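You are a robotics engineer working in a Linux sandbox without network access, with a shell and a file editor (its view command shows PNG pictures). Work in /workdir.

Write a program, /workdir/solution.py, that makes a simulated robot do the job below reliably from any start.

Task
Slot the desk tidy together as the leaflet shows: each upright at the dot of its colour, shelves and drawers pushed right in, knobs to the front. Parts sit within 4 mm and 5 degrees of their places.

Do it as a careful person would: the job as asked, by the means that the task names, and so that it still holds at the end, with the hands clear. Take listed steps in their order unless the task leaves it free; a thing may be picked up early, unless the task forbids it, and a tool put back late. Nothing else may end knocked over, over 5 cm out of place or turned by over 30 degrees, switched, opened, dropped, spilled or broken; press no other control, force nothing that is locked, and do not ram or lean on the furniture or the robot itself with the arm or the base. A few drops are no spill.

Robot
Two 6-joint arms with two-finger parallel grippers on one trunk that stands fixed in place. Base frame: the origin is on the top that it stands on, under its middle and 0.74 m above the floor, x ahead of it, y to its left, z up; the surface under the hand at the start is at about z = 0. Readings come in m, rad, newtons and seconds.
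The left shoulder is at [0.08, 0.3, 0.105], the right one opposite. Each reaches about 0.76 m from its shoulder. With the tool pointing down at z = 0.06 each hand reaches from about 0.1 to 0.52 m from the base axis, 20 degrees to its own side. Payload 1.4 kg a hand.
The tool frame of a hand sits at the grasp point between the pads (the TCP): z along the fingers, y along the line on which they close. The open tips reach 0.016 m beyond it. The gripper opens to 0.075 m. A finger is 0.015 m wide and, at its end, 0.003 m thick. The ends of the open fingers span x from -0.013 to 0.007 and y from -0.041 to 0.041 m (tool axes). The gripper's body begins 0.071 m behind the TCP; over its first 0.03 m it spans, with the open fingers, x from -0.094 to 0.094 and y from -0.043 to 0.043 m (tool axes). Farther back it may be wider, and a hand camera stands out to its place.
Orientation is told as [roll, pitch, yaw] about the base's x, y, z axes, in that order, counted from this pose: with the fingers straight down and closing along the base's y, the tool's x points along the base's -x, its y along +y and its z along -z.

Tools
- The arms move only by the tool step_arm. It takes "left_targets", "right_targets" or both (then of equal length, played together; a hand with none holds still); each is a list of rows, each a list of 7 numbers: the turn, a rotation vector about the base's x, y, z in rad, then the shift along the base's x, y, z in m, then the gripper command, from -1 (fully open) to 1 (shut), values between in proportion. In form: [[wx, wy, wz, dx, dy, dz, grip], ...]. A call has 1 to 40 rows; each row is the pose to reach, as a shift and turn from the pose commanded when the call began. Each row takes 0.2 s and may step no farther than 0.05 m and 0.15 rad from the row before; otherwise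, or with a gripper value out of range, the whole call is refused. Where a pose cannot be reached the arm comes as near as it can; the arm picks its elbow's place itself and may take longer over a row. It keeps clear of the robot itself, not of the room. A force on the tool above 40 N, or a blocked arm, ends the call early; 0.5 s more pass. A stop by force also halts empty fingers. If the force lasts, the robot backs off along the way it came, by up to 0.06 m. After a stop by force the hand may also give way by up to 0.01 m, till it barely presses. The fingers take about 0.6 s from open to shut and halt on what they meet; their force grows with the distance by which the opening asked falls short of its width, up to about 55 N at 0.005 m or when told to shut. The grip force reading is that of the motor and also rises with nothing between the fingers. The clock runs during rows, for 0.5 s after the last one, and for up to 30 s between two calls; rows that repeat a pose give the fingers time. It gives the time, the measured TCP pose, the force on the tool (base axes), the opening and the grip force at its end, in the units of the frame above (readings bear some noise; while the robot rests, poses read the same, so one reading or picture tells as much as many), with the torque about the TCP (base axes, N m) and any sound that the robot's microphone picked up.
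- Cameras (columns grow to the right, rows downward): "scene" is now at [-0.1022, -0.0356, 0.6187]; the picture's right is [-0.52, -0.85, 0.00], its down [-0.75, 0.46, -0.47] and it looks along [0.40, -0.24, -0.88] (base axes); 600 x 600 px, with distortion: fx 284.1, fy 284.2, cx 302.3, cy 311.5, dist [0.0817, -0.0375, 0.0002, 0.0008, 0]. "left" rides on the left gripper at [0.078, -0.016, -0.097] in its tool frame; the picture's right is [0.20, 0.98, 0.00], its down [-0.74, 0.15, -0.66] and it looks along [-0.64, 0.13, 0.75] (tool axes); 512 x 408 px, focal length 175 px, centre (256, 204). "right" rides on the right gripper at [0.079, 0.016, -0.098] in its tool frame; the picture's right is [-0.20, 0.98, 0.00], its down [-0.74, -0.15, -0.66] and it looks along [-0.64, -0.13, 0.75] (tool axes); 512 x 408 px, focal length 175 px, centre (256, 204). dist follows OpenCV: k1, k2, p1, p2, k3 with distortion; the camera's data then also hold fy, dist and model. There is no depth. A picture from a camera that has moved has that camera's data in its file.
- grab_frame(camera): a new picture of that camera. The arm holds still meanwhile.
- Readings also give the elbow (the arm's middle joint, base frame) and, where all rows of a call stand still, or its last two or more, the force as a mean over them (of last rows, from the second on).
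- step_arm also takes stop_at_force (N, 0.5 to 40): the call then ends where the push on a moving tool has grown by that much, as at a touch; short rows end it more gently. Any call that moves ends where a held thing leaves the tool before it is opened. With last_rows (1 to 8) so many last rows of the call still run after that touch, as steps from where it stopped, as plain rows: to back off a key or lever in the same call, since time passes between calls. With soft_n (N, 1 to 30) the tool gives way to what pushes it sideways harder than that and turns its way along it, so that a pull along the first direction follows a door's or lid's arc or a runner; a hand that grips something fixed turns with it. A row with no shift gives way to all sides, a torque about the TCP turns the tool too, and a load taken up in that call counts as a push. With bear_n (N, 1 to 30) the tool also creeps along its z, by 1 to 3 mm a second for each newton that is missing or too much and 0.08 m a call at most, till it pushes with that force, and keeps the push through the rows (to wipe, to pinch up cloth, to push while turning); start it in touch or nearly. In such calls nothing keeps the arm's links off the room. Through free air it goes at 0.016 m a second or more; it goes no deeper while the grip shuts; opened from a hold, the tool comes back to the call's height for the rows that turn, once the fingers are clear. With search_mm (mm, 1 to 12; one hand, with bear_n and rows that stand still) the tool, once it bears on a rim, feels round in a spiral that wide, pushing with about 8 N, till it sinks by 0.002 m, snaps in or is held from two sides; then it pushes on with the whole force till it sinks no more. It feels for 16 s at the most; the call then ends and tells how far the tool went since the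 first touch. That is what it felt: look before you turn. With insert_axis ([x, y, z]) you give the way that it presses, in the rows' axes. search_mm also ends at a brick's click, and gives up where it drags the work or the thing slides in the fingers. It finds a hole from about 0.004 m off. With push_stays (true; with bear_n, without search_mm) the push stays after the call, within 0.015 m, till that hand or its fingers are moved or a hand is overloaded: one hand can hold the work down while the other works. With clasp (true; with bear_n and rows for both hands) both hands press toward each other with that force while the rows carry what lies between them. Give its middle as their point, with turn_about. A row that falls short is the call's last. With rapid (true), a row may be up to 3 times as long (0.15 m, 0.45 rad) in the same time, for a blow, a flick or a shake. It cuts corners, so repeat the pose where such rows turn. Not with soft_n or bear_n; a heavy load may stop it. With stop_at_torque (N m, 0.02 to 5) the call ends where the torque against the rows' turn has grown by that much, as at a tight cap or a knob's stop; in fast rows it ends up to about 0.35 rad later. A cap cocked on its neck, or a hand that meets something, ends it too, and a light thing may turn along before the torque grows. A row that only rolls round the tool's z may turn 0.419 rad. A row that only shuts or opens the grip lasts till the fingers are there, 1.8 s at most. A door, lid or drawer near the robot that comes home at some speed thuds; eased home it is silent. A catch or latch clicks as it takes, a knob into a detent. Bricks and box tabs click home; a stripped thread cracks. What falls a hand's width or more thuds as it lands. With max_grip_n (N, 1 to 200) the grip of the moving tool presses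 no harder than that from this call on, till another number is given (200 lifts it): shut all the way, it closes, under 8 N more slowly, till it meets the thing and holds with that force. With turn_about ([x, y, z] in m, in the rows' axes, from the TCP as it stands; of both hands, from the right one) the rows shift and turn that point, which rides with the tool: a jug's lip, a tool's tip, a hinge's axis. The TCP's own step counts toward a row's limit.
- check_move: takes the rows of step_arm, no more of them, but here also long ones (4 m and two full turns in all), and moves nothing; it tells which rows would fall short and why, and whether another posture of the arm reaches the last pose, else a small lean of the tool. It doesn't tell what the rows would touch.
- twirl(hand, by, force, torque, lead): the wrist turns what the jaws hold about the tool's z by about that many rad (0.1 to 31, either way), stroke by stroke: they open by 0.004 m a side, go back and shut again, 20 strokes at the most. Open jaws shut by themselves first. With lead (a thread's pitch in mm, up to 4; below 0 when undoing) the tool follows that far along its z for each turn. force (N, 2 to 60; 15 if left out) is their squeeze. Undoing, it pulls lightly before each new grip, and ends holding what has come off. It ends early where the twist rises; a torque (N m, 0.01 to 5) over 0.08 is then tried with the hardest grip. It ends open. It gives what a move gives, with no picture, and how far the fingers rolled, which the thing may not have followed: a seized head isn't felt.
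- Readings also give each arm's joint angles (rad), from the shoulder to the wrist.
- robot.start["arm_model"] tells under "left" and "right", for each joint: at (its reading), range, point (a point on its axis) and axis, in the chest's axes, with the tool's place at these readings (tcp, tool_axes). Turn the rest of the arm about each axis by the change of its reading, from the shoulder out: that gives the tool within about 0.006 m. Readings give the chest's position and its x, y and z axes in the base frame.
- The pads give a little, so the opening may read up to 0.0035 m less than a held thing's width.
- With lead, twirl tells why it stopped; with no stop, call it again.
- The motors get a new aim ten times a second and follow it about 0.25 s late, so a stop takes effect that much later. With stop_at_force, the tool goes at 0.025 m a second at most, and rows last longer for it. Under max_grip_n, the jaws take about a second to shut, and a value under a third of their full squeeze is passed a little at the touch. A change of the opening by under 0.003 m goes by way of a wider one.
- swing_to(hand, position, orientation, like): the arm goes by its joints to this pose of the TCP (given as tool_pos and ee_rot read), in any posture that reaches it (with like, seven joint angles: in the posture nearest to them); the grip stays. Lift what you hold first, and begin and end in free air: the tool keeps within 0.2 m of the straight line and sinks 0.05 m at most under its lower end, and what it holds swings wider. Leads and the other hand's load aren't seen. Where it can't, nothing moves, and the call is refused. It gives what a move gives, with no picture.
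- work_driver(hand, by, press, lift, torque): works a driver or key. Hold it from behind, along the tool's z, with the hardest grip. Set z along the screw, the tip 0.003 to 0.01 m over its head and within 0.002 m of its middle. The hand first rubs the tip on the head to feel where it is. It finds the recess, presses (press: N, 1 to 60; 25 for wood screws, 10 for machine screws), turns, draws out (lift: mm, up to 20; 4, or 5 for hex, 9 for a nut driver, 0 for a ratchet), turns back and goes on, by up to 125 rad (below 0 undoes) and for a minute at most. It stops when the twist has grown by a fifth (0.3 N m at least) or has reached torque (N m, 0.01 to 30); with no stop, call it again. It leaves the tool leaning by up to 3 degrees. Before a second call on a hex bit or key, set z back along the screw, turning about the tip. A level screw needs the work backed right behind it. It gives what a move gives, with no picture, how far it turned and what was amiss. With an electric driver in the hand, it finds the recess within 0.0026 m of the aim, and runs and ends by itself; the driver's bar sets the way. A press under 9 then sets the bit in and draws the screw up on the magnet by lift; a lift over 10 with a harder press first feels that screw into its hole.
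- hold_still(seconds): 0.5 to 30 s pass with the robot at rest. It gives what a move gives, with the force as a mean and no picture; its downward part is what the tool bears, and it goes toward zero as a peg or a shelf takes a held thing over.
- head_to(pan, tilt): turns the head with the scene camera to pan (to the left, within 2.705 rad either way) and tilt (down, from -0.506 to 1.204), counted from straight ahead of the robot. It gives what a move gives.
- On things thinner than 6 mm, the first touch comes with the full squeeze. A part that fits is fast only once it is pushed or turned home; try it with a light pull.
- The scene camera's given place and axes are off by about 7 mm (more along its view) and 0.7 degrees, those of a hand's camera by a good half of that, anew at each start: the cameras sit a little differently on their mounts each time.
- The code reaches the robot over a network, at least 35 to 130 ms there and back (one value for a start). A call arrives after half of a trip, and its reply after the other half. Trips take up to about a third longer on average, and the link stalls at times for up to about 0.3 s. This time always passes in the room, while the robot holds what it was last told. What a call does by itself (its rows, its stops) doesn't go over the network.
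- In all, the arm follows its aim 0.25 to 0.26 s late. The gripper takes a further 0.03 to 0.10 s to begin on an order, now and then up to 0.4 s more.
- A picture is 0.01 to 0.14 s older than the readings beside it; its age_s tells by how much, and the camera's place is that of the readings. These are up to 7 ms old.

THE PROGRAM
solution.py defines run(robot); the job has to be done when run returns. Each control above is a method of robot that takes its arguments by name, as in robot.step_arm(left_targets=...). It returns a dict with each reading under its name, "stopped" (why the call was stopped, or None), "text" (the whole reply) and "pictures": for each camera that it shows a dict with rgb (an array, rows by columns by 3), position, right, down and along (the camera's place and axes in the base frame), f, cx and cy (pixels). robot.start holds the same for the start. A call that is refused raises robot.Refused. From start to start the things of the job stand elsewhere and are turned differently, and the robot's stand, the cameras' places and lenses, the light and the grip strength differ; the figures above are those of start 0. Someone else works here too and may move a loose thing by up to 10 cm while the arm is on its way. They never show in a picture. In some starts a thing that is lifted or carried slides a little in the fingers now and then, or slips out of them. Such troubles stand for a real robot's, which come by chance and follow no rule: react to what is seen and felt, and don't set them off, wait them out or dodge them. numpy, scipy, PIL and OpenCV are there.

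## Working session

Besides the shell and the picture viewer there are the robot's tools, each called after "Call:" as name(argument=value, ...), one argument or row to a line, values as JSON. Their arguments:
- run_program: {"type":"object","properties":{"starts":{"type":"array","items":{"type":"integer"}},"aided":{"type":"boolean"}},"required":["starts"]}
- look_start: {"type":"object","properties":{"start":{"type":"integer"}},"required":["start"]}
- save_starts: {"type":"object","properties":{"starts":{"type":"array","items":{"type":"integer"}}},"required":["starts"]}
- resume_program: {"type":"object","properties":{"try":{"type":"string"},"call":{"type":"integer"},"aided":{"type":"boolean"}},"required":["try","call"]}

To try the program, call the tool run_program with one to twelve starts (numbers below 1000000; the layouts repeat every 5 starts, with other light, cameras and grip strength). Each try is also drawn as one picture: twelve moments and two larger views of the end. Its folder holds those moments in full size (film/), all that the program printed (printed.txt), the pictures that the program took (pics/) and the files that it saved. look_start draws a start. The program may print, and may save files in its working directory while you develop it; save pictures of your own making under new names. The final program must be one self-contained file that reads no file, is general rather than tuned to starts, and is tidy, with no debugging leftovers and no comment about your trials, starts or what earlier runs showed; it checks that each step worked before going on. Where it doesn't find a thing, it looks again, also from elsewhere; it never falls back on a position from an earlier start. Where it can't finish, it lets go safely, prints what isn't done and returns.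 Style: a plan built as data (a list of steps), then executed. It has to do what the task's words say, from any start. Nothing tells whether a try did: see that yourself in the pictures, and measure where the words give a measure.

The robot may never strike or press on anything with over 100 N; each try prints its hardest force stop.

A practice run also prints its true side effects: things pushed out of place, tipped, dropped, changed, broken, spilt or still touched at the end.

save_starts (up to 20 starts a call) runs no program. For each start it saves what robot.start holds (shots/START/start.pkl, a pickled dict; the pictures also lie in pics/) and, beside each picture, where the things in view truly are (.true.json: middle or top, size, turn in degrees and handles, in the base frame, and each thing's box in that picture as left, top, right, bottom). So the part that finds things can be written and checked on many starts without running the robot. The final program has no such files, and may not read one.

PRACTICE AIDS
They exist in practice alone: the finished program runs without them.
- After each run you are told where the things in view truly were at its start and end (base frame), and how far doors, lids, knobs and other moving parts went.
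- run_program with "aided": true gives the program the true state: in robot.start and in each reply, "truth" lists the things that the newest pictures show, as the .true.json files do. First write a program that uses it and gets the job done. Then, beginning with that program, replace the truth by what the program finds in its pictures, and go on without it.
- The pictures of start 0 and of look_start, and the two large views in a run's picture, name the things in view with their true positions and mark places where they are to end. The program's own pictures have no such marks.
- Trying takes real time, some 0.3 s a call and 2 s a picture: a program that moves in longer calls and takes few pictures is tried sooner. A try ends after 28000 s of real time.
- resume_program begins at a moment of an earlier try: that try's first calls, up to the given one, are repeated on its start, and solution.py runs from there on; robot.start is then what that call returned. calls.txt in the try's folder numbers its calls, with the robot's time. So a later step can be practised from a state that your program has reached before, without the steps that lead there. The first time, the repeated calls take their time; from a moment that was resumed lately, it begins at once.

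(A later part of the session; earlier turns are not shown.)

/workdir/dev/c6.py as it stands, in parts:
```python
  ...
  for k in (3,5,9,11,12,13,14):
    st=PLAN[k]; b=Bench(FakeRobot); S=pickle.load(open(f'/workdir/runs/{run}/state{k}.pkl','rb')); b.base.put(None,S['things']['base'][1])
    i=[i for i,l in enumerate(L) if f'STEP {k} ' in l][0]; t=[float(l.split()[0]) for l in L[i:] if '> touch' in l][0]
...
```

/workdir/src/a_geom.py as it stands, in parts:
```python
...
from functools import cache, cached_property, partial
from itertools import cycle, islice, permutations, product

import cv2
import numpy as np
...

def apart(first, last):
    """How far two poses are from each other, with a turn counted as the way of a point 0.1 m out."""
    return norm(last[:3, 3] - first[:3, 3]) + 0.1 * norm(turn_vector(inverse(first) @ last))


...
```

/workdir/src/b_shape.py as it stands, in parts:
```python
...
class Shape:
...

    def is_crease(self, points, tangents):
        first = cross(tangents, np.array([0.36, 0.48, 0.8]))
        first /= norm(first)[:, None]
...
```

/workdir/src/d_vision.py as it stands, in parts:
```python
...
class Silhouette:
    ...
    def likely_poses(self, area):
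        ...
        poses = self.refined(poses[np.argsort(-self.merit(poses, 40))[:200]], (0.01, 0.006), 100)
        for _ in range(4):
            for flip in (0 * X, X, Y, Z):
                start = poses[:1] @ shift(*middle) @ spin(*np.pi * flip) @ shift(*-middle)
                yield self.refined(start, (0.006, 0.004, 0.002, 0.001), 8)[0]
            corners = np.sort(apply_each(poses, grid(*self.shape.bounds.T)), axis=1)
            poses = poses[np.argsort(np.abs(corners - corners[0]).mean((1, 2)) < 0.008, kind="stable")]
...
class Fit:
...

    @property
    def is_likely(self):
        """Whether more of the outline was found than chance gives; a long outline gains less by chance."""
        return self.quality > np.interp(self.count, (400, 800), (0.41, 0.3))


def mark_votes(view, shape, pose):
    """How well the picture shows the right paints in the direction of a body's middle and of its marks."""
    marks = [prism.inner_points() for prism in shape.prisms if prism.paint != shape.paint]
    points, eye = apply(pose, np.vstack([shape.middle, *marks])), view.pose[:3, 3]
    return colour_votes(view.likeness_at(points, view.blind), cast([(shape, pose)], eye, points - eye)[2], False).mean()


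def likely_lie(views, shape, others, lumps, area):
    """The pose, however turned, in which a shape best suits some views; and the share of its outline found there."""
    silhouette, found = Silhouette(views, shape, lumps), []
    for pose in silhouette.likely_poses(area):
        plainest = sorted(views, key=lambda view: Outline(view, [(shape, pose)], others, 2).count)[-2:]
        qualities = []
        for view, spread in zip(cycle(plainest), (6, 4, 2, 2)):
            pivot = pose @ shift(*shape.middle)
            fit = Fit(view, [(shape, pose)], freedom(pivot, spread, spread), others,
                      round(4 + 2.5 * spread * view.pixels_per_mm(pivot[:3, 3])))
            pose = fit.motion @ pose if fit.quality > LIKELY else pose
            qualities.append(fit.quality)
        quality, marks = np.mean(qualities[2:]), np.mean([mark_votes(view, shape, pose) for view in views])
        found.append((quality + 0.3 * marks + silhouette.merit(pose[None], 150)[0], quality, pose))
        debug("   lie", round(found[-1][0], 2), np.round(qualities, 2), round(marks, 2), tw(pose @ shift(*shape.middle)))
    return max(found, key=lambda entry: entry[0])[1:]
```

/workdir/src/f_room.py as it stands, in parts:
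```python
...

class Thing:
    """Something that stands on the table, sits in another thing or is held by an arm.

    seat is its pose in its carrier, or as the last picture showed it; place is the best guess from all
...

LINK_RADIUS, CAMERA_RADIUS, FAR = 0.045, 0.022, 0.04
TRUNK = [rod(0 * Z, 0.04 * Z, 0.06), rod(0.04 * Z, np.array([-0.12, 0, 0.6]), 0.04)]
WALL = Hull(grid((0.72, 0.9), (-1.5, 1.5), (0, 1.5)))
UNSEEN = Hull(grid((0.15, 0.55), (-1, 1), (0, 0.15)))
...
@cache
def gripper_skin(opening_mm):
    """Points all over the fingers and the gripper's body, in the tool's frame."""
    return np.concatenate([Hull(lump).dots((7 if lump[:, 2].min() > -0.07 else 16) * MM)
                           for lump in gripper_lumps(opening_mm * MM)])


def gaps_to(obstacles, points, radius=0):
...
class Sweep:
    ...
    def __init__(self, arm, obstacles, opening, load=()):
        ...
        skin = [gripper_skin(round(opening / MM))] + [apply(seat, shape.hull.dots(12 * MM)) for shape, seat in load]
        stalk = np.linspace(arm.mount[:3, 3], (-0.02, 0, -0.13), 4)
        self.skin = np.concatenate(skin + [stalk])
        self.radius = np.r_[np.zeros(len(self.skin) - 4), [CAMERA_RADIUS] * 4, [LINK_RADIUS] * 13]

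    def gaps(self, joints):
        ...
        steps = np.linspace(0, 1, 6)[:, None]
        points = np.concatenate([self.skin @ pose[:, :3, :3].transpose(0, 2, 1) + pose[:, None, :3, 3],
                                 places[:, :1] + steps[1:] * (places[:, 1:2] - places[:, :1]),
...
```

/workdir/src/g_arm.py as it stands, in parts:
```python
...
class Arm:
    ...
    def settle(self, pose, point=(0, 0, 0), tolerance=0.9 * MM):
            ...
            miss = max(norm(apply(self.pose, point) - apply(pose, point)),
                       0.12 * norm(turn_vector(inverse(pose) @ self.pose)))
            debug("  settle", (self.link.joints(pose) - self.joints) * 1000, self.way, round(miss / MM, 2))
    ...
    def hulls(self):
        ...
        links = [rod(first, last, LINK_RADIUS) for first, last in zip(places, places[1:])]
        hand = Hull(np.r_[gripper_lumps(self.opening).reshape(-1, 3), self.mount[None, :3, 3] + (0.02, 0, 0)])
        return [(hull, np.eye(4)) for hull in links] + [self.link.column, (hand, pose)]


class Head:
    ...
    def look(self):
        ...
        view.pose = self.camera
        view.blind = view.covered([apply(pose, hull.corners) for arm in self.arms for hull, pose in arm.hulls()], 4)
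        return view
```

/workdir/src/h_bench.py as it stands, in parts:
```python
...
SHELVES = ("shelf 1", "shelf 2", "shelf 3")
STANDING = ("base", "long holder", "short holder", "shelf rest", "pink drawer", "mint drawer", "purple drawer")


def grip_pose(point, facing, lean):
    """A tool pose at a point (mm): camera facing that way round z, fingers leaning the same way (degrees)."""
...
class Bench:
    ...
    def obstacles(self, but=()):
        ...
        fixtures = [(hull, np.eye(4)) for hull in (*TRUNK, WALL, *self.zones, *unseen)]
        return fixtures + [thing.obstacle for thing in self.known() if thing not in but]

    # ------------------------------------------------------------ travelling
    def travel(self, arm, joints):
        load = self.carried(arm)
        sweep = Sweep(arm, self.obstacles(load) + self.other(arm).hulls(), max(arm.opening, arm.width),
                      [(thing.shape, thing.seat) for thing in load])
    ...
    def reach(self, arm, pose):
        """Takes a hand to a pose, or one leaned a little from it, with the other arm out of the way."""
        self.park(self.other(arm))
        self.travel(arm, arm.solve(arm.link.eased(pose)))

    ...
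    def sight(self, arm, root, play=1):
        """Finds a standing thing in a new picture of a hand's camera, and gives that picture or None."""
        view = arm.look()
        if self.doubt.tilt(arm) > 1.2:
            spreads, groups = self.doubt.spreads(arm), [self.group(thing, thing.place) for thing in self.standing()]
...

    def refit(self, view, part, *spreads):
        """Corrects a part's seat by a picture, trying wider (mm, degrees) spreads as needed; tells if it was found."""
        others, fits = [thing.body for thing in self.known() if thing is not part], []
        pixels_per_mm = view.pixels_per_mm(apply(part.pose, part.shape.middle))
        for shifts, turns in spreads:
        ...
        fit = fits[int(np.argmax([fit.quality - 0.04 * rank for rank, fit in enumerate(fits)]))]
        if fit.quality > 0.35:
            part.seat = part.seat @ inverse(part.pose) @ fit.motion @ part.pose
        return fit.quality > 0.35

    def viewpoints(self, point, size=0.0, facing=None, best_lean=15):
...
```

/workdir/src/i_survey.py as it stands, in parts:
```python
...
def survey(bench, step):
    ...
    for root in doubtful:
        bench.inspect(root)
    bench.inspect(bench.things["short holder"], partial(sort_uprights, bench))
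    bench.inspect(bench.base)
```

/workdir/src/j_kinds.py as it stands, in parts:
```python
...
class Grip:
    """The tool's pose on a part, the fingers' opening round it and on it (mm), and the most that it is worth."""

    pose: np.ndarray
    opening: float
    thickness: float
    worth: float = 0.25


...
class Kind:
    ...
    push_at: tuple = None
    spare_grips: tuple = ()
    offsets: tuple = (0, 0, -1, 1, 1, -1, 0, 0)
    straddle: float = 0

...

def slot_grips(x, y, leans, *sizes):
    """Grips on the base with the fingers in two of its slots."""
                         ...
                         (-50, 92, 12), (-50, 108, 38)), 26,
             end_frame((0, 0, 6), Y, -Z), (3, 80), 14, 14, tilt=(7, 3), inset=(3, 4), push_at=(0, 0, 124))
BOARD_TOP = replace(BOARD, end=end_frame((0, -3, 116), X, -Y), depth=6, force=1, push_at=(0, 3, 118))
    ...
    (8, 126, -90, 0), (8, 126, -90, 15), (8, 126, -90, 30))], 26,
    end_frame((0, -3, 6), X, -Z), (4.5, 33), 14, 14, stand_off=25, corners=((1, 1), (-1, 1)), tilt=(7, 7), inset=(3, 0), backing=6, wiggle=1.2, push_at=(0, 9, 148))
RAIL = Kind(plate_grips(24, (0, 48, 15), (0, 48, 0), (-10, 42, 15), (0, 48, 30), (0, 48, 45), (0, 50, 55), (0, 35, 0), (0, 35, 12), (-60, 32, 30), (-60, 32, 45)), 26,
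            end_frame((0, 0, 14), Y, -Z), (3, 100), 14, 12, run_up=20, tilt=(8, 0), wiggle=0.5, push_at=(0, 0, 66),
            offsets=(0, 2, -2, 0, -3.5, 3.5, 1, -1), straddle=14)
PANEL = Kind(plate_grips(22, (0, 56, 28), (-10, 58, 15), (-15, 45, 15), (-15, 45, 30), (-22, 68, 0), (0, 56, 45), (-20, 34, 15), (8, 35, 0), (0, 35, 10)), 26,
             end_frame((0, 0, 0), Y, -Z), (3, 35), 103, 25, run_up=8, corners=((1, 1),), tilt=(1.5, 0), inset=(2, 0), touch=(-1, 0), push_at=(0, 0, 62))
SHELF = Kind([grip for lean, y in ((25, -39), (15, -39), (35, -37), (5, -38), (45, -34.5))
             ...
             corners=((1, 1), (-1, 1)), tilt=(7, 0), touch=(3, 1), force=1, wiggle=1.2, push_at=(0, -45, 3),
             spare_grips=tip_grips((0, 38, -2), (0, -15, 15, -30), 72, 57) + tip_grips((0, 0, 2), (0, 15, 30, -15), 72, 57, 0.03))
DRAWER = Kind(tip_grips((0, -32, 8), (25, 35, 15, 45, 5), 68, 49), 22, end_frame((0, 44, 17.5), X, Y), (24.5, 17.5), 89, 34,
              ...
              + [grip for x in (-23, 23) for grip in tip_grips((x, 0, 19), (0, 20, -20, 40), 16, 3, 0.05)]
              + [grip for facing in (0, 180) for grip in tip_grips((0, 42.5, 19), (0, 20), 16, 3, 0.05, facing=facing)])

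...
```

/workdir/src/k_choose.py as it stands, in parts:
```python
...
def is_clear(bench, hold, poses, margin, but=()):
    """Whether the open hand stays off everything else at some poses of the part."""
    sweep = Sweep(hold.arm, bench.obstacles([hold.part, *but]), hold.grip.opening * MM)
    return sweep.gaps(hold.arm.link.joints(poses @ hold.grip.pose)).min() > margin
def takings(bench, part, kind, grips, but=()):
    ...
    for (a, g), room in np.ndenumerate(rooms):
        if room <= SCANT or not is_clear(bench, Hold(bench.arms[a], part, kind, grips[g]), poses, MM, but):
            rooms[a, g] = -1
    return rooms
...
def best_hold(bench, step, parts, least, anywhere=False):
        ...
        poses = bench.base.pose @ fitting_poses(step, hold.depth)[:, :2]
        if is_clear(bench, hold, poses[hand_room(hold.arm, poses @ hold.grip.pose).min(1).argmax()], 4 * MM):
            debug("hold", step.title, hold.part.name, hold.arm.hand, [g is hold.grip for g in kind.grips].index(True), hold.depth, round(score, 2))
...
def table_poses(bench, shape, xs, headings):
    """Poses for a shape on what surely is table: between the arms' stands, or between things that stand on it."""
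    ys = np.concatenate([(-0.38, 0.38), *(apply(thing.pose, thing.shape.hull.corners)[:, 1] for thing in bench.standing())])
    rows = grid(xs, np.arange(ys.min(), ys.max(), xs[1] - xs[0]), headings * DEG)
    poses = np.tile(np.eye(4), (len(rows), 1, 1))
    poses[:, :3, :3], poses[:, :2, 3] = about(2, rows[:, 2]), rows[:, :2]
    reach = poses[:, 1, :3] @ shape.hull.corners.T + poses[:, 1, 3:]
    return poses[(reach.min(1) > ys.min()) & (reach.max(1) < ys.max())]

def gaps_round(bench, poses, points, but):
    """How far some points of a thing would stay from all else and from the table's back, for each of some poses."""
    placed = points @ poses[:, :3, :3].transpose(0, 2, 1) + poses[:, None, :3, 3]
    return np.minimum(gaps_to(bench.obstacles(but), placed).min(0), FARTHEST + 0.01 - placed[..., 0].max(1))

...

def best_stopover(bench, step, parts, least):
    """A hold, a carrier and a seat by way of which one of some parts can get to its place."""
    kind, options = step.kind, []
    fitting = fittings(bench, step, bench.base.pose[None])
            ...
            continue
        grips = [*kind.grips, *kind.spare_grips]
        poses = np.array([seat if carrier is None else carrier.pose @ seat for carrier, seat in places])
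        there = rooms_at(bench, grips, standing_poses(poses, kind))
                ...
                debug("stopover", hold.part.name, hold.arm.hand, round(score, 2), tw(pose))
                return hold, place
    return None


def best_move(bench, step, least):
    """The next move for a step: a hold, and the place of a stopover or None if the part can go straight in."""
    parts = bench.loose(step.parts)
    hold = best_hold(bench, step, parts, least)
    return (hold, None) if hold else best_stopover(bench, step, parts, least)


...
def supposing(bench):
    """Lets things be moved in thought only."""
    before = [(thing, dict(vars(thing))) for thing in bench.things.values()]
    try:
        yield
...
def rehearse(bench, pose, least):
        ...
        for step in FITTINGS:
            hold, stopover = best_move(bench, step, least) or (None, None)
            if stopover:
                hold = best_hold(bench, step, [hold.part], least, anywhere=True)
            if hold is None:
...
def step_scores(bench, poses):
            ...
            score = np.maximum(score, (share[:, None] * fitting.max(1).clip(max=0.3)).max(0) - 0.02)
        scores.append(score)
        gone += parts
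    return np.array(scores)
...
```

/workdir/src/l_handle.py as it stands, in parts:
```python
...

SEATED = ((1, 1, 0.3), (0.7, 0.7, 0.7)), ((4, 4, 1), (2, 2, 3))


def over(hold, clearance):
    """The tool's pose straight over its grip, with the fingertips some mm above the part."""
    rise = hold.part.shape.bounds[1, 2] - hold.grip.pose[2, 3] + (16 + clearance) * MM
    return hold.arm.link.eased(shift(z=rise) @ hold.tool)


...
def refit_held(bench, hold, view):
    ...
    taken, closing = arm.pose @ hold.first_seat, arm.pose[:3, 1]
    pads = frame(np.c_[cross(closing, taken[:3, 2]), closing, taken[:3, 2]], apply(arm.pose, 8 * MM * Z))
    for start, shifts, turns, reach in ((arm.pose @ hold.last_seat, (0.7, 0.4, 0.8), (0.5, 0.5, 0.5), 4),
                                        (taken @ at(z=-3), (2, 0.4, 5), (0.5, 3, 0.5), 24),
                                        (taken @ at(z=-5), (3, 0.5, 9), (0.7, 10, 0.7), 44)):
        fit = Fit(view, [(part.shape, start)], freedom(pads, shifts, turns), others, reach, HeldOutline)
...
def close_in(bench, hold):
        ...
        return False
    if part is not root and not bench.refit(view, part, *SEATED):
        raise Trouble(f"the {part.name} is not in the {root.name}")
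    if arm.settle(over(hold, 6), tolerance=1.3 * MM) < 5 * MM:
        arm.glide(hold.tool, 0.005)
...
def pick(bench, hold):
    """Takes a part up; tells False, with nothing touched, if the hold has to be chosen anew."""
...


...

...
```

```bash
cd /workdir/dev; cat > p_tmp.py <<'EOF'
from ed import edit
edit('src/a_geom.py',
('''def apart(first, last):
    """How far two poses are from each other, with a turn counted as the way of a point 0.1 m out."""
    return norm(last[:3, 3] - first[:3, 3]) + 0.1 * norm(turn_vector(inverse(first) @ last))
''','''def turn_between(first, last):
    return norm(turn_vector(inverse(first) @ last))


def apart(first, last):
    """How far two poses are from each other, with a turn counted as the way of a point 0.1 m out."""
    return norm(last[:3, 3] - first[:3, 3]) + 0.1 * turn_between(first, last)
'''))
edit('src/b_shape.py',
('''    def is_crease(self, points, tangents):
''','''    def flips(self, pose):
        """A pose, and those in which the shape is turned over in the same place."""
        return [pose @ shift(*self.middle) @ spin(*np.pi * axis) @ shift(*-self.middle) for axis in (0 * X, X, Y, Z)]

    def is_crease(self, points, tangents):
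'''))
edit('src/d_vision.py',
('''        for _ in range(4):
            for flip in (0 * X, X, Y, Z):
                start = poses[:1] @ shift(*middle) @ spin(*np.pi * flip) @ shift(*-middle)
                yield self.refined(start, (0.006, 0.004, 0.002, 0.001), 8)[0]
''','''        for _ in range(4):
            for start in self.shape.flips(poses[0]):
                yield self.refined(start[None], (0.006, 0.004, 0.002, 0.001), 8)[0]
'''),
('''def likely_lie(views, shape, others, lumps, area):
    """The pose, however turned, in which a shape best suits some views; and the share of its outline found there."""
    silhouette, found = Silhouette(views, shape, lumps), []
    for pose in silhouette.likely_poses(area):
        plainest = sorted(views, key=lambda view: Outline(view, [(shape, pose)], others, 2).count)[-2:]
        qualities = []
        for view, spread in zip(cycle(plainest), (6, 4, 2, 2)):
            pivot = pose @ shift(*shape.middle)
            fit = Fit(view, [(shape, pose)], freedom(pivot, spread, spread), others,
                      round(4 + 2.5 * spread * view.pixels_per_mm(pivot[:3, 3])))
            pose = fit.motion @ pose if fit.quality > LIKELY else pose
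            qualities.append(fit.quality)
        quality, marks = np.mean(qualities[2:]), np.mean([mark_votes(view, shape, pose) for view in views])
        found.append((quality + 0.3 * marks + silhouette.merit(pose[None], 150)[0], quality, pose))
        debug("   lie", round(found[-1][0], 2), np.round(qualities, 2), round(marks, 2), tw(pose @ shift(*shape.middle)))
    return max(found, key=lambda entry: entry[0])[1:]
''','''def likely_lie(views, body, others, lumps, area):
    """The share found of the outline of a body that has tumbled from its pose, and the pose that suits best."""
    shape, before = body
    silhouette = Silhouette(views, shape, lumps)

    def judged(pose):
        plainest = sorted(views, key=lambda view: Outline(view, [(shape, pose)], others, 2).count)[-2:]
        qualities = []
        for view, spread in zip(cycle(plainest), (6, 4, 2, 2)):
            pivot = pose @ shift(*shape.middle)
            fit = Fit(view, [(shape, pose)], freedom(pivot, spread, spread), others,
                      round(4 + 2.5 * spread * view.pixels_per_mm(pivot[:3, 3])))
            pose = fit.motion @ pose if fit.quality > LIKELY else pose
            qualities.append(fit.quality)
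        quality, marks = np.mean(qualities[2:]), np.mean([mark_votes(view, shape, pose) for view in views])
        score = quality + 0.3 * marks + silhouette.merit(pose[None], 150)[0] - 0.03 * turn_between(before, pose)
        debug("   lie", round(score, 2), np.round(qualities, 2), round(marks, 2), tw(pose @ shift(*shape.middle)))
        return score, quality, pose

    best = max(map(judged, [before, *silhouette.likely_poses(area)]), key=itemgetter(0))[2]
    return max(map(judged, shape.flips(best)), key=itemgetter(0))[1:]
'''))
edit('src/a_geom.py',('from itertools import cycle, islice, permutations, product\n','from itertools import cycle, islice, permutations, product\nfrom operator import itemgetter\n'))
edit('src/f_room.py',
('''class Thing:
    """Something that stands on the table, sits in another thing or is held by an arm.
''','''class Ground:
    """The carrier of a part that lies as it fell."""

    pose = np.eye(4)


class Thing:
    """Something that stands on the table, sits in another thing, is held by an arm or lies on the Ground.
'''),
('''    @property
    def body(self):
''','''    @property
    def middle(self):
        return apply(self.pose, self.shape.middle)

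    @property
    def corners(self):
        return apply(self.pose, self.shape.hull.corners)

    @property
    def body(self):
'''),
('''@cache
def gripper_skin(opening_mm):
    """Points all over the fingers and the gripper's body, in the tool's frame."""
    return np.concatenate([Hull(lump).dots((7 if lump[:, 2].min() > -0.07 else 16) * MM)
                           for lump in gripper_lumps(opening_mm * MM)])
''','''@cache
def gripper_hulls(opening_mm):
    return [Hull(lump) for lump in gripper_lumps(opening_mm * MM)]


@cache
def gripper_skin(opening_mm):
    """Points all over the fingers and the gripper's body, in the tool's frame."""
    return np.concatenate([hull.dots((7 if hull.bounds[0, 2] > -0.07 else 16) * MM) for hull in gripper_hulls(opening_mm)])
'''),
('''        stalk = np.linspace(arm.mount[:3, 3], (-0.02, 0, -0.13), 4)
        self.skin = np.concatenate(skin + [stalk])
''','''        self.skin = np.concatenate(skin + [np.linspace(arm.mount[:3, 3], CAMERA_STALK, 4)])
'''),
('''LINK_RADIUS, CAMERA_RADIUS, FAR = 0.045, 0.022, 0.04
''','''LINK_RADIUS, CAMERA_RADIUS, FAR = 0.045, 0.022, 0.04
CAMERA_STALK = np.array([-0.02, 0, -0.13])
'''),
('''self.skin @ pose[:, :3, :3].transpose(0, 2, 1) + pose[:, None, :3, 3],''','''apply_each(pose, self.skin),'''))
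edit('src/g_arm.py',
('''                       0.12 * norm(turn_vector(inverse(pose) @ self.pose)))''','''                       0.12 * turn_between(pose, self.pose))'''),
('''        hand = Hull(np.r_[gripper_lumps(self.opening).reshape(-1, 3), self.mount[None, :3, 3] + (0.02, 0, 0)])
        return [(hull, np.eye(4)) for hull in links] + [self.link.column, (hand, pose)]
''','''        hand = [*gripper_hulls(round(self.opening / MM)), rod(self.mount[:3, 3], CAMERA_STALK, CAMERA_RADIUS)]
        return [(hull, np.eye(4)) for hull in links] + [(hull, pose) for hull in hand] + [self.link.column]

    def covers(self, view, rim):
        """The pixels of another camera's picture that this arm may hide."""
        return view.covered([apply(pose, hull.corners) for hull, pose in self.hulls()], rim)
'''),
('''        view.blind = view.covered([apply(pose, hull.corners) for arm in self.arms for hull, pose in arm.hulls()], 4)
''','''        view.blind = np.any([arm.covers(view, 4) for arm in self.arms], axis=0)
'''))
edit('src/h_bench.py',
('''        return fixtures + [thing.obstacle for thing in self.known() if thing not in but]
''','''        busy = [hull for arm in self.arms if self.carried(arm) and arm not in but for hull in arm.hulls()]
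        return fixtures + busy + [thing.obstacle for thing in self.known() if thing not in but]
'''),
('''self.obstacles(load) + self.other(arm).hulls()''','''self.obstacles(load + self.arms) + self.other(arm).hulls()'''),
('''        """Takes a hand to a pose, or one leaned a little from it, with the other arm out of the way."""
        self.park(self.other(arm))
''','''        """Takes a hand to a pose, or one leaned a little from it, with the other arm out of the way if idle."""
        if not self.carried(self.other(arm)):
            self.park(self.other(arm))
'''),
('''        """Finds a standing thing in a new picture of a hand's camera, and gives that picture or None."""
        view = arm.look()
''','''        """Finds a thing that sits in no other in a new picture of a hand's camera; gives that picture or None."""
        view = arm.look()
        if root.carrier is not None:
            view.blind |= self.other(arm).covers(view, 1)
            return view if self.refit(view, root, UNSEATED, 0.5) else None
'''),
('''    def refit(self, view, part, *spreads):
''','''    def refit(self, view, part, spreads, least_quality):
'''),
('''view.pixels_per_mm(apply(part.pose, part.shape.middle))''','''view.pixels_per_mm(part.middle)'''),
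('''        if fit.quality > 0.35:
            part.seat = part.seat @ inverse(part.pose) @ fit.motion @ part.pose
        return fit.quality > 0.35
''','''        if fit.quality > least_quality:
            part.seat = part.seat @ inverse(part.pose) @ fit.motion @ part.pose
        return fit.quality > least_quality
'''),
('''"pink drawer", "mint drawer", "purple drawer")
''','''"pink drawer", "mint drawer", "purple drawer")
SEATED = ((1, 1, 0.3), 0.7), ((4, 4, 1), (2, 2, 3))
UNSEATED = (2, 1.5), (5, 3), (9, 4)
'''))
edit('src/i_survey.py',
('''    bench.inspect(bench.base)
''','''    bench.inspect(bench.base)


# ---------------------------------------------------------------- a part that has got away

def find_fallen(bench, part, spots):
    """Looks from more and more sides round some spots how a part lies; tells whether it was made out."""
    others = [thing for thing in bench.known() if thing is not part]
    lumps = [thing.corners for thing in others if thing.shape.paint != PAINT_INDEX["pine"]]
    lumps += [zone.corners for zone in bench.zones if part.shape.paint == PAINT_INDEX["white"]]
    area = np.clip([np.min(spots, axis=0)[:2] - 0.18, np.max(spots, axis=0)[:2] + 0.18], *TABLE)
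    views, before = [bench.head.look()], part.body
    for spot, lean in zip([*spots[:2], None, None], (15, 30, 0, 45)):
        x, y, _ = part.middle if spot is None else spot
        for arm, pose in islice(bench.viewpoints(np.array([x, y, 0.13]), 0.12, None, lean), 3):
            bench.reach(arm, pose)
            views.append(arm.look())
            keep("drop " + part.name, views[-1], [before], [thing.body for thing in others])
        quality, part.seat = likely_lie(views, before, [thing.body for thing in others], lumps, area)
        part.seat = shift(z=-min(part.corners[:, 2].min(), 0)) @ part.seat
        debug("FALLEN", part.name, round(quality, 2), tw(part.pose), part.middle)
        if quality > SURE:
            break
    return quality > 0.5


def seek(bench, part, *spots):
    """Finds a part that may have left its place or seat, or have been lost at some other spots."""
    if isinstance(part.carrier, Thing):
        with suppress(Trouble):
            return bench.inspect(part.root, lambda view: bench.refit(view, part, SEATED, 0.6))
    part.put(Ground, part.pose)
    bench.stand_back()
    bench.glance()
    if not find_fallen(bench, part, [*spots, part.middle]):
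        raise Trouble(f"the {part.name} is not to be found")
    if part.name in STANDING and apart(part.pose, flattened(part.pose)) < 0.011:
        bench.stand(part, flattened(part.pose), 4)
'''))
edit('src/j_kinds.py',
('''    """The tool's pose on a part, the fingers' opening round it and on it (mm), and the most that it is worth."""

    pose: np.ndarray
    opening: float
    thickness: float
    worth: float = 0.25
''','''    """The tool's pose on a part, the fingers' opening round it and on it (mm), the most that it is worth,
    and the direction in which the open fingers come off."""

    pose: np.ndarray
    opening: float
    thickness: float
    worth: float = 0.25
    way_out: tuple = (0, 0, 1)
'''),
('''    spare_grips: tuple = ()
''','''    spare_grips: tuple = ()
    waists: tuple = ()
'''),
('''def slot_grips(''','''def waists(axis, thickness, *points):
    """Places at which a part is so thick along an axis, and may be pinched from any side."""
    return [(axis, thickness, point) for point in points]


@cache
def pinches(kind, shape):
    """The grips on a part's waists with which the open hand stays off the part."""
    grips = []
    for (axis, thickness, point), lean, roll in product(kind.waists, np.arange(0, 360, 22.5) * DEG, (0, np.pi)):
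        opening, depth = min(thickness + 20, 75), 3 - 6 * min(abs(np.sin(lean)), abs(np.cos(lean)))
        pose = end_frame(point, np.roll(axis, -1), np.roll(axis, 1)) @ spin(y=lean) @ spin(z=roll) @ at(z=depth - 16)
        edges = np.concatenate([apply(inverse(pose @ at(z=-back)), shape.points) for back in (0, 10, 25)])
        if min(hull.distance(edges).min() for hull in gripper_hulls(opening)) > 2 * MM:
            grips.append(Grip(pose, opening, thickness, 0.25 * (opening - thickness) / 20 + 0.05, tuple(-pose[:3, 2])))
    return grips


def slot_grips('''),
('''tilt=(7, 3), inset=(3, 4), push_at=(0, 0, 124))''','''tilt=(7, 3), inset=(3, 4), push_at=(0, 0, 124),
             waists=waists(Y, 6, *grid((-78, 0, 78), [0], (35, 100))))'''),
('''backing=6, wiggle=1.2, push_at=(0, 9, 148))''','''backing=6, wiggle=1.2, push_at=(0, 9, 148),
    waists=waists(Y, 66, (0, -3, 10)) + waists(X, 9, *grid([0], (-22, 22), (35, 83)), (0, 0, 126)))'''),
('''-3.5, 3.5, 1, -1), straddle=14)''','''-3.5, 3.5, 1, -1), straddle=14,
            waists=waists(Z, 40, *grid((-66, 66), [0], [20])) + waists(Y, 6, *grid((-70, 0, 70), [0], [20])))'''),
('''touch=(-1, 0), push_at=(0, 0, 62))''','''touch=(-1, 0), push_at=(0, 0, 62),
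             waists=waists(X, 70, (0, 0, 12), (0, 0, 37)) + waists(Z, 63, (0, 0, 31.5))
             + waists(Y, 6, *grid((-18, 18), [0], (18, 52))))'''),
('''(0, 15, 30, -15), 72, 57, 0.03))''','''(0, 15, 30, -15), 72, 57, 0.03),
             waists=waists(X, 57, *grid([0], (-28, 0, 28), [3])) + waists(Z, 6, *grid((-12, 12), (-28, 28), [3])))'''),
('''(0, 20), 16, 3, 0.05, facing=facing)])''','''(0, 20), 16, 3, 0.05, facing=facing)],
              waists=waists(X, 49, *grid([0], (-28, 0, 28), [17])) + waists(Z, 35, *grid((-12, 12), (-28, 28), [17.5])))'''))
edit('src/k_choose.py',
('''bench.obstacles([hold.part, *but]), hold.grip.opening * MM)''','''bench.obstacles([hold.part, hold.arm, *but]), hold.grip.opening * MM)'''),
('''        if room <= SCANT or not is_clear(bench, Hold(bench.arms[a], part, kind, grips[g]), poses, MM, but):
''','''        hold = Hold(bench.arms[a], part, kind, grips[g])
        if room <= SCANT or part.carrier is hold.arm or not is_clear(bench, hold, poses, MM, but):
'''),
('''.min(1).argmax()], 4 * MM):''','''.min(1).argmax()], 4 * MM, bench.arms):'''),
('''*(apply(thing.pose, thing.shape.hull.corners)[:, 1] for thing in bench.standing())])''','''*(thing.corners[:, 1] for thing in bench.standing())])'''),
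('''    poses = np.tile(np.eye(4), (len(rows), 1, 1))
    poses[:, :3, :3], poses[:, :2, 3] = about(2, rows[:, 2]), rows[:, :2]
    reach = poses[:, 1, :3] @ shape.hull.corners.T + poses[:, 1, 3:]
''','''    poses = frames(about(2, rows[:, 2]), rows * (1, 1, 0))
    reach = apply_each(poses, shape.hull.corners)[..., 1]
'''),
('''    placed = points @ poses[:, :3, :3].transpose(0, 2, 1) + poses[:, None, :3, 3]
''','''    placed = apply_each(poses, points)
'''),
('''def best_stopover(bench, step, parts, least):
    """A hold, a carrier and a seat by way of which one of some parts can get to its place."""
''','''def best_stopover(bench, step, parts, spare_grips, least):
    """A hold on one of some parts, and the putting down after which it can be taken to its place."""
'''),
('''        grips = [*kind.grips, *kind.spare_grips]
        poses = np.array([seat''','''        grips = [*kind.grips, *spare_grips]
        poses = np.array([seat'''),
('''                return hold, place
    return None


def best_move(bench, step, least):
    """The next move for a step: a hold, and the place of a stopover or None if the part can go straight in."""
    parts = bench.loose(step.parts)
    hold = best_hold(bench, step, parts, least)
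    return (hold, None) if hold else best_stopover(bench, step, parts, least)
''','''                return hold, partial(set_down, bench, *place)
    return None


def meeting_poses(bench, part):
    """Free poses for a part in the air between the arms, none of them far from upright."""
    rotations = Rotation.random(8000, random_state=0).as_matrix()
    rotations = rotations[rotations[:, 2, 2] > 0.6]
    middles = np.random.default_rng(0).uniform((0.22, -0.2, 0.12), (0.42, 0.2, 0.32), (len(rotations), 3))
    poses = frames(rotations, middles) @ shift(*-part.shape.middle)
    return poses[gaps_round(bench, poses, part.shape.hull.dots(0.03), [part, *bench.arms]) > 0.035]


def hands_apart(first, second):
    """How far from each other two hands stay, with two grips on a part, while one of them comes or goes."""
    ways = [inverse(first.pose) @ at(*np.multiply(second.way_out, back)) @ second.pose for back in (0, 20, 40)]
    skins = apply_each(np.array(ways), gripper_skin(second.opening))
    return gaps_to([(hull, np.eye(4)) for hull in gripper_hulls(first.thickness + 10)], skins).min()


def best_handover(bench, step, part, grips):
    """A hold on a part, and the holding out after which the other hand can take it to its place."""
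    kind, poses, options = step.kind, meeting_poses(bench, part), []
    onward = np.minimum(rooms_at(bench, kind.grips, standing_poses(poses, kind)),
                        fittings(bench, step, bench.base.pose[None]))
    for (a, g), taking in np.ndenumerate(takings(bench, part, kind, grips)):
        if taking > SCANT:
            hold, gaps = Hold(bench.arms[a], part, kind, grips[g]), [hands_apart(grips[g], grip) for grip in kind.grips]
            passing = np.minimum(onward[1 - a], 10 * np.c_[gaps] - 0.04).max(0)
            rooms = np.minimum(passing, hand_room(hold.arm, poses @ hold.grip.pose))
            options += [(min(taking, hold.grip.worth, rooms[p]) + 0.1 * rooms[p], hold, poses[p])
                        for p in np.argsort(-rooms)[:8] if rooms[p] > ENOUGH]
    for score, hold, pose in sorted(options, key=itemgetter(0), reverse=True)[:60]:
        with supposing(bench):
            hold.arm.joints, hold.arm.opening = hold.arm.solve(pose @ hold.grip.pose), hold.grip.thickness * MM
            part.put(hold.arm, inverse(hold.grip.pose))
            if is_clear(bench, hold, pose[None], 0.025) and best_hold(bench, step, [part], AMPLE):
                debug("handover", part.name, hold.arm.hand, round(score, 2), tw(pose), "grip", tw(hold.grip.pose), hold.grip.thickness)
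                return hold, partial(hold_out, bench, pose)
    return None


def best_detour(bench, step, part):
    """A hold on a part that stands or lies awkwardly, and what to do with it so that it can be taken anew."""
    kind, grips = step.kind, pinches(step.kind, part.shape)
    grips = [grip for grip, rooms in zip(grips, takings(bench, part, kind, grips).T) if rooms.max() > SCANT]
    return best_stopover(bench, step, [part], grips, ENOUGH) or \\
        best_handover(bench, step, part, [*kind.grips, *kind.spare_grips, *grips])


def best_move(bench, step, least):
    """The next move for a step: a hold, and what to do with it first or None if the part can go straight in."""
    parts = [bench.hold.part] if bench.hold else bench.loose(step.parts)
    if hold := best_hold(bench, step, parts, least):
        return hold, None
    detours = (best_detour(bench, step, part) for part in parts if least < ENOUGH)
    return best_stopover(bench, step, parts, step.kind.spare_grips, least) or next(filter(None, detours), None)
'''),
('''    """Lets things be moved in thought only."""
    before = [(thing, dict(vars(thing))) for thing in bench.things.values()]
''','''    """Lets things and arms be moved in thought only."""
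    before = [(thing, dict(vars(thing))) for thing in (*bench.things.values(), *bench.arms)]
'''),
('''            hold, stopover = best_move(bench, step, least) or (None, None)
            if stopover:
''','''            hold, interlude = best_move(bench, step, least) or (None, None)
            if interlude:
'''),
('''        scores.append(score)
''','''        scores.append(np.maximum(score, 0.2 * fitting.max((0, 1)).clip(max=0.3) - 0.1 - (fitting.max((0, 1)) < AMPLE)))
'''))
edit('src/l_handle.py',
('''SEATED = ((1, 1, 0.3), (0.7, 0.7, 0.7)), ((4, 4, 1), (2, 2, 3))


def over(hold, clearance):
    """The tool's pose straight over its grip, with the fingertips some mm above the part."""
    rise = hold.part.shape.bounds[1, 2] - hold.grip.pose[2, 3] + (16 + clearance) * MM
    return hold.arm.link.eased(shift(z=rise) @ hold.tool)
''','''def drawn_back(hold, tool, clearance):
    """A tool pose at the part, drawn back until the fingertips are some mm clear of it."""
    way_out = hold.part.pose[:3, :3] @ hold.grip.way_out
    depth = min(np.max((hold.part.corners - tool[:3, 3]) @ way_out), 45 * MM)
    return hold.arm.link.eased(shift(*way_out * max(depth + (16 + clearance) * MM, 0)) @ tool)


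def over(hold, clearance):
    return drawn_back(hold, hold.tool, clearance)
'''),
('''    pads = frame(np.c_[cross(closing, taken[:3, 2]), closing, taken[:3, 2]], apply(arm.pose, 8 * MM * Z))
''','''    up = taken[:3, :3] @ hold.grip.way_out
    pads = frame(np.c_[cross(closing, up), closing, up], apply(arm.pose, 8 * MM * Z))
'''),
('''(taken @ at(z=-3), (2''','''(at(*-3 * up) @ taken, (2'''),
('''(taken @ at(z=-5), (3''','''(at(*-5 * up) @ taken, (3'''),
('''        bench.inspect(root)
        return False
''','''        if root.carrier is None:
            bench.inspect(root)
        elif root.carrier is Ground:
            seek(bench, root)
        return False
'''),
('''    if part is not root and not bench.refit(view, part, *SEATED):
        raise Trouble(f"the {part.name} is not in the {root.name}")
''','''    if part is not root and not bench.refit(view, part, SEATED, 0.35):
        seek(bench, part)
        return False
'''),
('''    hold.origin = part.carrier, part.seat
    hold.first_seat = hold.last_seat = twist_pose(astray * (1, 0, 1, 0, 1, 0)) @ inverse(hold.grip.pose)
''','''    hold.origin = bench.hold.origin if bench.hold else (part.carrier, part.seat)
    hold.first_seat = hold.last_seat = twist_pose(astray * (1, 0, 1, 0, 1, 0)) @ inverse(hold.grip.pose)
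    if bench.hold and not hold.is_firm:
        arm.set_fingers(hold.grip.opening * MM)
        arm.glide(over(hold, 20))
        return False
    if bench.hold:
        release(bench, arm, hold.first_seat)
'''),
('''    """Takes a part up; tells False, with nothing touched, if the hold has to be chosen anew."""''',
'''    """Takes a part up, or out of the other hand; tells False if the hold has to be chosen anew."""'''),
('''    top = apply(part.pose, part.shape.hull.corners)[:, 2].max()
    arm.glide(arm.link.eased(shift(z=max(top + 26 * MM - arm.pose[2, 3], 0)) @ arm.pose), 0.006)
''','''    arm.glide(drawn_back(hold, arm.pose, 10), 0.006)
'''),
('''    if carrier is not None:
        bench.find(arm, view, carrier)
''','''    if isinstance(carrier, Thing):
        bench.find(arm, view, carrier)
'''),
('''def place_base(bench, step):
''','''def hold_out(bench, pose):
    """Takes the held part to a pose in the air."""
    hold = bench.hold
    bench.reach(hold.arm, pose @ inverse(hold.part.seat))
    check_grip(hold)
    refit_held(bench, hold, hold.arm.look())


def put_away(bench):
    """Puts the held part back where it came from, or else on the table."""
    hold = bench.hold
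    places = table_places(bench, hold.part)
    rooms = hand_room(hold.arm, places @ inverse(hold.part.seat))
    for carrier, seat in [hold.origin] + [(None, pose) for pose in places[np.argsort(-rooms)[:30:10]]]:
        pose = seat if carrier is None else carrier.pose @ seat
        if bench.hold and hold.is_firm and is_clear(bench, hold, pose[None], -4 * MM):
            with suppress(Trouble):
                set_down(bench, carrier, seat)


def place_base(bench, step):
'''),
('''    """Takes up a part for a step, by way of another place if no hand can take it straight to the tidy."""
    for _ in range(8):
        hold, stopover = best_move''','''    """Takes up a part for a step, by way of another place or hand if it cannot go straight to the tidy."""
    for _ in range(10):
        hold, interlude = best_move'''),
('''            if stopover is None:
                return
            set_down(bench, *stopover)
''','''            if interlude is None:
                return
            interlude()
'''))
edit('src/m_tuck.py',
('''        if bench.hold is None:
            fetch(bench, step)
''','''        if bench.hold is None or not bench.hold.depth:
            fetch(bench, step)
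'''))
s=open('/workdir/src/n_run.py').read()
a,b=s.index('def seek('),s.index('def run(')
s=s[:a]+'''def recover(bench, step):
    """After trouble: gets hands and things into a state from which a step can begin anew."""
    hold, spots = bench.hold, []
    if hold and hold.is_firm and (hold.kind in (SHELF, DRAWER) or not hold.depth):
        put_away(bench)
    if bench.hold and not hold.is_firm:
        spots = [hold.part.middle]
        release(bench, *hold.origin)
    for part in [hold.part] if spots else bench.carried(Ground) * (hold is None):
        with suppress(Trouble):
            seek(bench, part, *spots)
    if step.action is place_base:
        for root in bench.standing():
            bench.inspect(root)
    bench.stand_back()
    if step is FITTINGS[0] and bench.hold is None and not bench.fitted:
        place_base(bench, step)


def attempt(bench, step):
    for tries_left in (3, 2, 1, 0):
        try:
            return step.action(bench, step)
        except Trouble as trouble:
            if not tries_left:
                raise
            print(f"Trying again to {step.title}: {trouble}.")
            debug("TROUBLE", trouble)
            recover(bench, step)


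def let_go(bench):
    """Puts away what a hand still holds, and takes both hands clear."""
    if bench.hold:
        put_away(bench)
    if bench.hold and not bench.hold.is_firm:
        with suppress(Trouble):
            release(bench, *bench.hold.origin)
    for arm in bench.arms:
        with suppress(Trouble):
            bench.park(arm)


'''+s[b:]
open('/workdir/src/n_run.py','w').write(s)
EOF
python3 p_tmp.py; cat > t1.py <<'EOF'
from lib import *
b=bench(3)
for st in FITTINGS:
    t=time.time(); g=pinches(st.kind,b.things[st.parts[0]].shape); print(st.title,len(g),len(st.kind.waists)*32,round(time.time()-t,2),[sum(x.thickness==k for x in g) for k in sorted({w[1] for w in st.kind.waists})], np.linalg.det(g[0].pose), g[0].pose[:3,1])
EOF
python3 t1.py
```

```text
stand the back board in the base 82 192 0.14 [82] 1.0 [0. 1. 0.]
stand the red upright at its dot 126 192 0.17 [110, 16] 1.0 [0. 1. 0.]
stand the yellow upright at its dot 126 192 0.21 [110, 16] 1.0 [0. 1. 0.]
stand the green upright at its dot 126 192 0.24 [110, 16] 1.0 [0. 1. 0.]
stand the blue upright at its dot 126 192 0.2 [110, 16] 1.0 [0. 1. 0.]
slot the panda rail over the uprights 122 160 0.13 [70, 52] 1.0 [0. 0. 1.]
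slide the lemon panel down the middle 196 224 0.11 [128, 4, 64] 1.0 [1. 0. 0.]
push in the left shelf 212 224 0.09 [116, 96] 1.0 [1. 0. 0.]
push in the lower right shelf 212 224 0.0 [116, 96] 1.0 [1. 0. 0.]
push in the upper right shelf 212 224 0.0 [116, 96] 1.0 [1. 0. 0.]
push in the pink drawer 208 224 0.15 [116, 92] 1.0 [1. 0. 0.]
push in the mint drawer 208 224 0.15 [116, 92] 1.0 [1. 0. 0.]
push in the purple drawer 208 224 0.15 [116, 92] 1.0 [1. 0. 0.]
```

```bash
cd /workdir/dev; cat r1.py | head -30; cat > f1.py <<'EOF'
"""planner test on fallen parts: python3 f1.py LAYOUT"""
from lib import *
import lib,os
n=int(sys.argv[1]); rng=np.random.default_rng(n)
run={0:'022_start85',1:'022_start56',2:'022_start47',3:'022_start48',4:'022_start49'}[n]
lib.debug=lambda *a: print('     ',*a) if a[0] in ('handover','stopover') and 'V' in os.environ else None
for k,flats in ((3,[Y*1.57,-Y*1.57]),(6,[Y*1.57,-Y*1.57]),(7,[X*1.57,-X*1.57]),(8,[X*1.57,-X*1.57]),(9,[0*X]),(12,[Y*1.57,-X*1.57,Y*3.14]),(14,[-Y*1.57,-X*1.57,Y*3.14])):
  for flat in flats:
    res=[]
    for rep in range(4):
        b=bench(n); restore(b,pickle.load(open(f'/workdir/runs/{run}/state{k}.pkl','rb'))); step=PLAN[k]
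        b.zones=[leaflet_zone(-1,1)]
        part=b.loose(step.parts)[0]; c=part.middle
        for o in b.loose(step.parts)[1:]: o.put(b.base,at(z=-900))
        for _ in range(3000):
            P=spin(z=rng.uniform(0,6.28))@spin(*flat)@shift(*-part.shape.middle); P=shift(*c[:2]+rng.normal(size=2)*.08,-apply(P,part.shape.hull.corners)[:,2].min())@P
            if gaps_round(b,P[None],part.shape.hull.dots(.01),[part])[0]>0.002 and apply(P,part.shape.middle)[0]>.12: break
        part.put(Ground,P); t=time.time()
        m=best_move(b,step,ENOUGH) or best_move(b,step,SCANT)
        res.append(('-' if m is None else 'direct' if m[1] is None else m[1].func.__name__)+' %.0fs'%(time.time()-t))
        if m is None and 'V' in os.environ: print('     none',part.middle,(takings(b,part,step.kind,pinches(step.kind,part.shape))>SCANT).sum(1))
    print(n,part.name,flat,res,flush=True)
EOF
export OMP_NUM_THREADS=1 OPENBLAS_NUM_THREADS=1; (V=1 python3 f1.py 3 > /tmp/o1.txt 2>&1 & python3 f1.py 0 > /tmp/o2.txt 2>&1; wait); cut -c1-200 /tmp/o1.txt /tmp/o2.txt
```

```text
from lib import *
import ast,re
debug=lambda *a:None
def from_log(s):
    b=Bench(FakeRobot); set_layout(b,3)
    line=[l for l in open(f'/tmp/r/{s}.txt') if l.startswith('layout')][0]
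    L=ast.literal_eval(line[line.index('{'):])
    for k,(x,y,w) in L.items(): b.things[k].put(None,on_table(x*MM,y*MM,w*DEG))
    return b
if __name__=='__main__':
  for s in sys.argv[1:]:
    b=from_log(s)
    poses,gaps=base_poses(b,WORKING_AREA.dots(0.02),0.01)
    if not len(poses): print(s,'no free poses'); continue
    sc=step_scores(b,poses)
    print(s,len(poses),'best per step',sc.max(1).round(2),'best min',sc.min(0).max().round(2),'carry',carries(b,poses)[1].max().round(2))
      handover red upright left 0.19 [227.16  48.45 209.35  33.39  19.6  -36.93] grip [-14.13  -3.     4.15   0.    67.5    0.  ] 66
     none [0.24 0.04 0.  ] [0 0]
      handover red upright right 0.18 [324.76  68.67 110.58 -41.04 -23.48 107.07] grip [-13.    -3.    10.   127.28   0.   127.28] 66
      handover red upright left 0.19 [173.1   74.5  170.   -18.37  46.46 -22.2 ] grip [-13.    -3.    10.   127.28   0.   127.28] 66
3 red upright [0.   1.57 0.  ] ['hold_out 0s', '- 0s', 'hold_out 0s', 'hold_out 0s']
     none [ 0.35 -0.06  0.  ] [0 0]
      handover red upright right 0.18 [322.59  95.9  125.63 -15.14 -45.84 -63.78] grip [ 13.  -3.  10.  -0. -90.  -0.] 66
      handover red upright right 0.18 [322.59  95.9  125.63 -15.14 -45.84 -63.78] grip [ 13.  -3.  10.  -0. -90.  -0.] 66
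     none [ 0.34 -0.07  0.  ] [0 0]
3 red upright [-0.   -1.57 -0.  ] ['- 0s', 'hold_out 0s', 'hold_out 0s', '- 0s']
      handover blue upright right 0.07 [ 285.73 -150.38  108.68  -50.41   24.78  114.09] grip [-13.    -3.    10.   127.28   0.   127.28] 66
      handover blue upright right 0.06 [241.85 -35.45 106.2  -43.12  37.77 107.18] grip [-14.13  -3.     4.15   0.    67.5    0.  ] 66
     none [ 0.33 -0.    0.  ] [0 0]
     none [ 0.14 -0.21  0.  ] [0 0]
3 blue upright [0.   1.57 0.  ] ['hold_out 0s', 'hold_out 0s', '- 0s', '- 0s']
      handover blue upright right 0.07 [ 253.18    1.47  199.82  -12.21  -48.99 -105.12] grip [  14.13   -3.      4.15 -100.     -0.    149.66] 66
     none [ 0.37 -0.09  0.  ] [0 0]
     none [ 0.12 -0.19  0.  ] [0 0]
     none [ 0.12 -0.19  0.  ] [0 0]
3 blue upright [-0.   -1.57 -0.  ] ['hold_out 0s', '- 0s', '- 0s', '- 0s']
     none [0.32 0.34 0.  ] [1 0]
     none [0.3  0.51 0.  ] [7 0]
     none [0.32 0.36 0.  ] [0 0]
     none [0.31 0.44 0.  ] [4 0]
3 panda rail [1.57 0.   0.  ] ['- 1s', '- 1s', '- 0s', '- 0s']
     none [0.29 0.51 0.  ] [6 0]
     none [0.26 0.61 0.  ] [12  0]
     none [0.29 0.46 0.  ] [8 0]
     none [0.31 0.39 0.  ] [0 0]
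3 panda rail [-1.57 -0.   -0.  ] ['- 1s', '- 1s', '- 1s', '- 0s']
     none [0.32 0.43 0.  ] [3 0]
     none [0.29 0.41 0.  ] [3 0]
     none [0.23 0.57 0.  ] [6 0]
     none [0.32 0.53 0.  ] [8 0]
3 lemon panel [1.57 0.   0.  ] ['- 1s', '- 1s', '- 1s', '- 1s']
     none [0.32 0.44 0.  ] [12  0]
     none [0.3 0.5 0. ] [7 0]
     none [0.29 0.43 0.  ] [5 0]
     none [0.28 0.49 0.  ] [1 0]
3 lemon panel [-1.57 -0.   -0.  ] ['- 1s', '- 1s', '- 1s', '- 1s']
      stopover shelf 1 left 0.13 [198.02 -86.11  20.     0.     0.   -72.96]
      stopover shelf 1 left 0.02 [202.62 489.62  14.     0.     0.   -76.3 ]
      stopover shelf 1 left 0.13 [198.02 -86.11  20.     0.     0.   -72.96]
      stopover shelf 1 left 0.13 [198.02 -86.11  20.     0.     0.   -72.96]
3 shelf 1 [0. 0. 0.] ['set_down 0s', 'set_down 0s', 'set_down 0s', 'set_down 0s']
      handover pink drawer left 0.23 [ 222.   -103.39  308.     43.04   16.66  -28.18] grip [-24.19  40.19  17.5   84.92  35.18  35.18] 35
      handover pink drawer left 0.05 [215.13 106.94 270.9   31.96  26.94  13.88] grip [-0.19 40.19 17.5  84.92 35.18 35.18] 35
     none [ 0.14 -0.29  0.02] [0 0]
      handover pink drawer left 0.21 [236.24  14.46 257.43  33.39  19.6  -36.93] grip [-26.13  22.15  17.5  -78.48  52.44 -52.44] 35
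3 pink drawer [0.   1.57 0.  ] ['hold_out 1s', 'hold_out 1s', '- 1s', 'hold_out 1s']
     none [ 0.19 -0.26  0.05] [11 13]
     none [ 0.15 -0.27  0.05] [0 0]
3 pink drawer [-1.57 -0.   -0.  ] ['direct 0s', '- 1s', 'direct 0s', '- 1s']
     none [ 0.27 -0.41  0.02] [0 1]
     none [ 0.22 -0.28  0.02] [0 4]
     none [ 0.29 -0.28  0.02] [ 0 12]
     none [ 0.18 -0.28  0.02] [0 2]
3 pink drawer [0.   3.14 0.  ] ['- 1s', '- 1s', '- 1s', '- 1s']
      handover purple drawer right 0.22 [ 238.47   29.7   195.43  -39.97  -32.24 -135.6 ] grip [  24.19   40.19   17.5   -41.77 -100.84  100.84] 35
      handover purple drawer right 0.22 [ 241.58   39.09  244.53  -12.21  -48.99 -105.12] grip [  2.13  33.85  17.5   78.48 -52.44 -52.44] 35
      stopover purple drawer left 0.04 [ 370. -140.    0.   -0.   -0. -135.]
      handover purple drawer right 0.22 [ 238.47   29.7   195.43  -39.97  -32.24 -135.6 ] grip [  24.19   40.19   17.5   -41.77 -100.84  100.84] 35
3 purple drawer [-0.   -1.57 -0.  ] ['hold_out 1s', 'hold_out 1s', 'set_down 0s', 'hold_out 1s']
      handover purple drawer right 0.11 [283.74 -91.31 184.26 -31.51 -17.08 -76.  ] grip [-12.   -41.    17.5    0.   127.28 127.28] 35
3 purple drawer [-1.57 -0.   -0.  ] ['direct 0s', 'hold_out 1s', 'direct 0s', 'direct 0s']
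      handover purple drawer right 0.22 [ 254.63   13.72  220.29  -21.15  -67.2  -145.45] grip [  0.    40.19   4.81  35.18  35.18 -84.92] 49
      handover purple drawer right 0.11 [296.07 -54.49 268.5   13.42  70.17 141.4 ] grip [  0.     5.85   2.87  17.65  17.65 -88.74] 49
      handover purple drawer left 0.15 [281.63  82.73 293.01  48.78   4.14  22.87] grip [  0.    33.85   2.87  17.65  17.65 -88.74] 49
      handover purple drawer right 0.21 [296.07 -54.49 268.5   13.42  70.17 141.4 ] grip [  0.    33.85   2.87  17.65  17.65 -88.74] 49
3 purple drawer [0.   3.14 0.  ] ['hold_out 1s', 'hold_out 1s', 'hold_out 1s', 'hold_out 1s']
0 red upright [0.   1.57 0.  ] ['- 0s', '- 0s', '- 0s', '- 0s']
0 red upright [-0.   -1.57 -0.  ] ['- 0s', '- 0s', '- 0s', '- 0s']
0 blue upright [0.   1.57 0.  ] ['- 0s', '- 0s', 'hold_out 0s', 'hold_out 0s']
0 blue upright [-0.   -1.57 -0.  ] ['hold_out 0s', '- 0s', 'hold_out 0s', '- 0s']
0 panda rail [1.57 0.   0.  ] ['hold_out 1s', 'hold_out 1s', 'hold_out 1s', 'hold_out 1s']
0 panda rail [-1.57 -0.   -0.  ] ['hold_out 1s', '- 0s', '- 0s', 'hold_out 1s']
0 lemon panel [1.57 0.   0.  ] ['hold_out 1s', 'hold_out 1s', 'hold_out 1s', 'hold_out 1s']
0 lemon panel [-1.57 -0.   -0.  ] ['hold_out 1s', 'hold_out 1s', '- 2s', 'hold_out 1s']
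0 shelf 1 [0. 0. 0.] ['set_down 0s', 'set_down 0s', 'set_down 0s', 'set_down 0s']
0 pink drawer [0.   1.57 0.  ] ['- 1s', '- 1s', '- 1s', '- 1s']
0 pink drawer [-1.57 -0.   -0.  ] ['set_down 0s', 'direct 0s', 'set_down 1s', '- 1s']
0 pink drawer [0.   3.14 0.  ] ['- 1s', '- 1s', '- 1s', '- 1s']
0 purple drawer [-0.   -1.57 -0.  ] ['- 1s', '- 1s', '- 1s', '- 1s']
0 purple drawer [-1.57 -0.   -0.  ] ['set_down 1s', '- 1s', 'set_down 1s', '- 1s']
0 purple drawer [0.   3.14 0.  ] ['- 1s', '- 1s', '- 1s', '- 1s']
```

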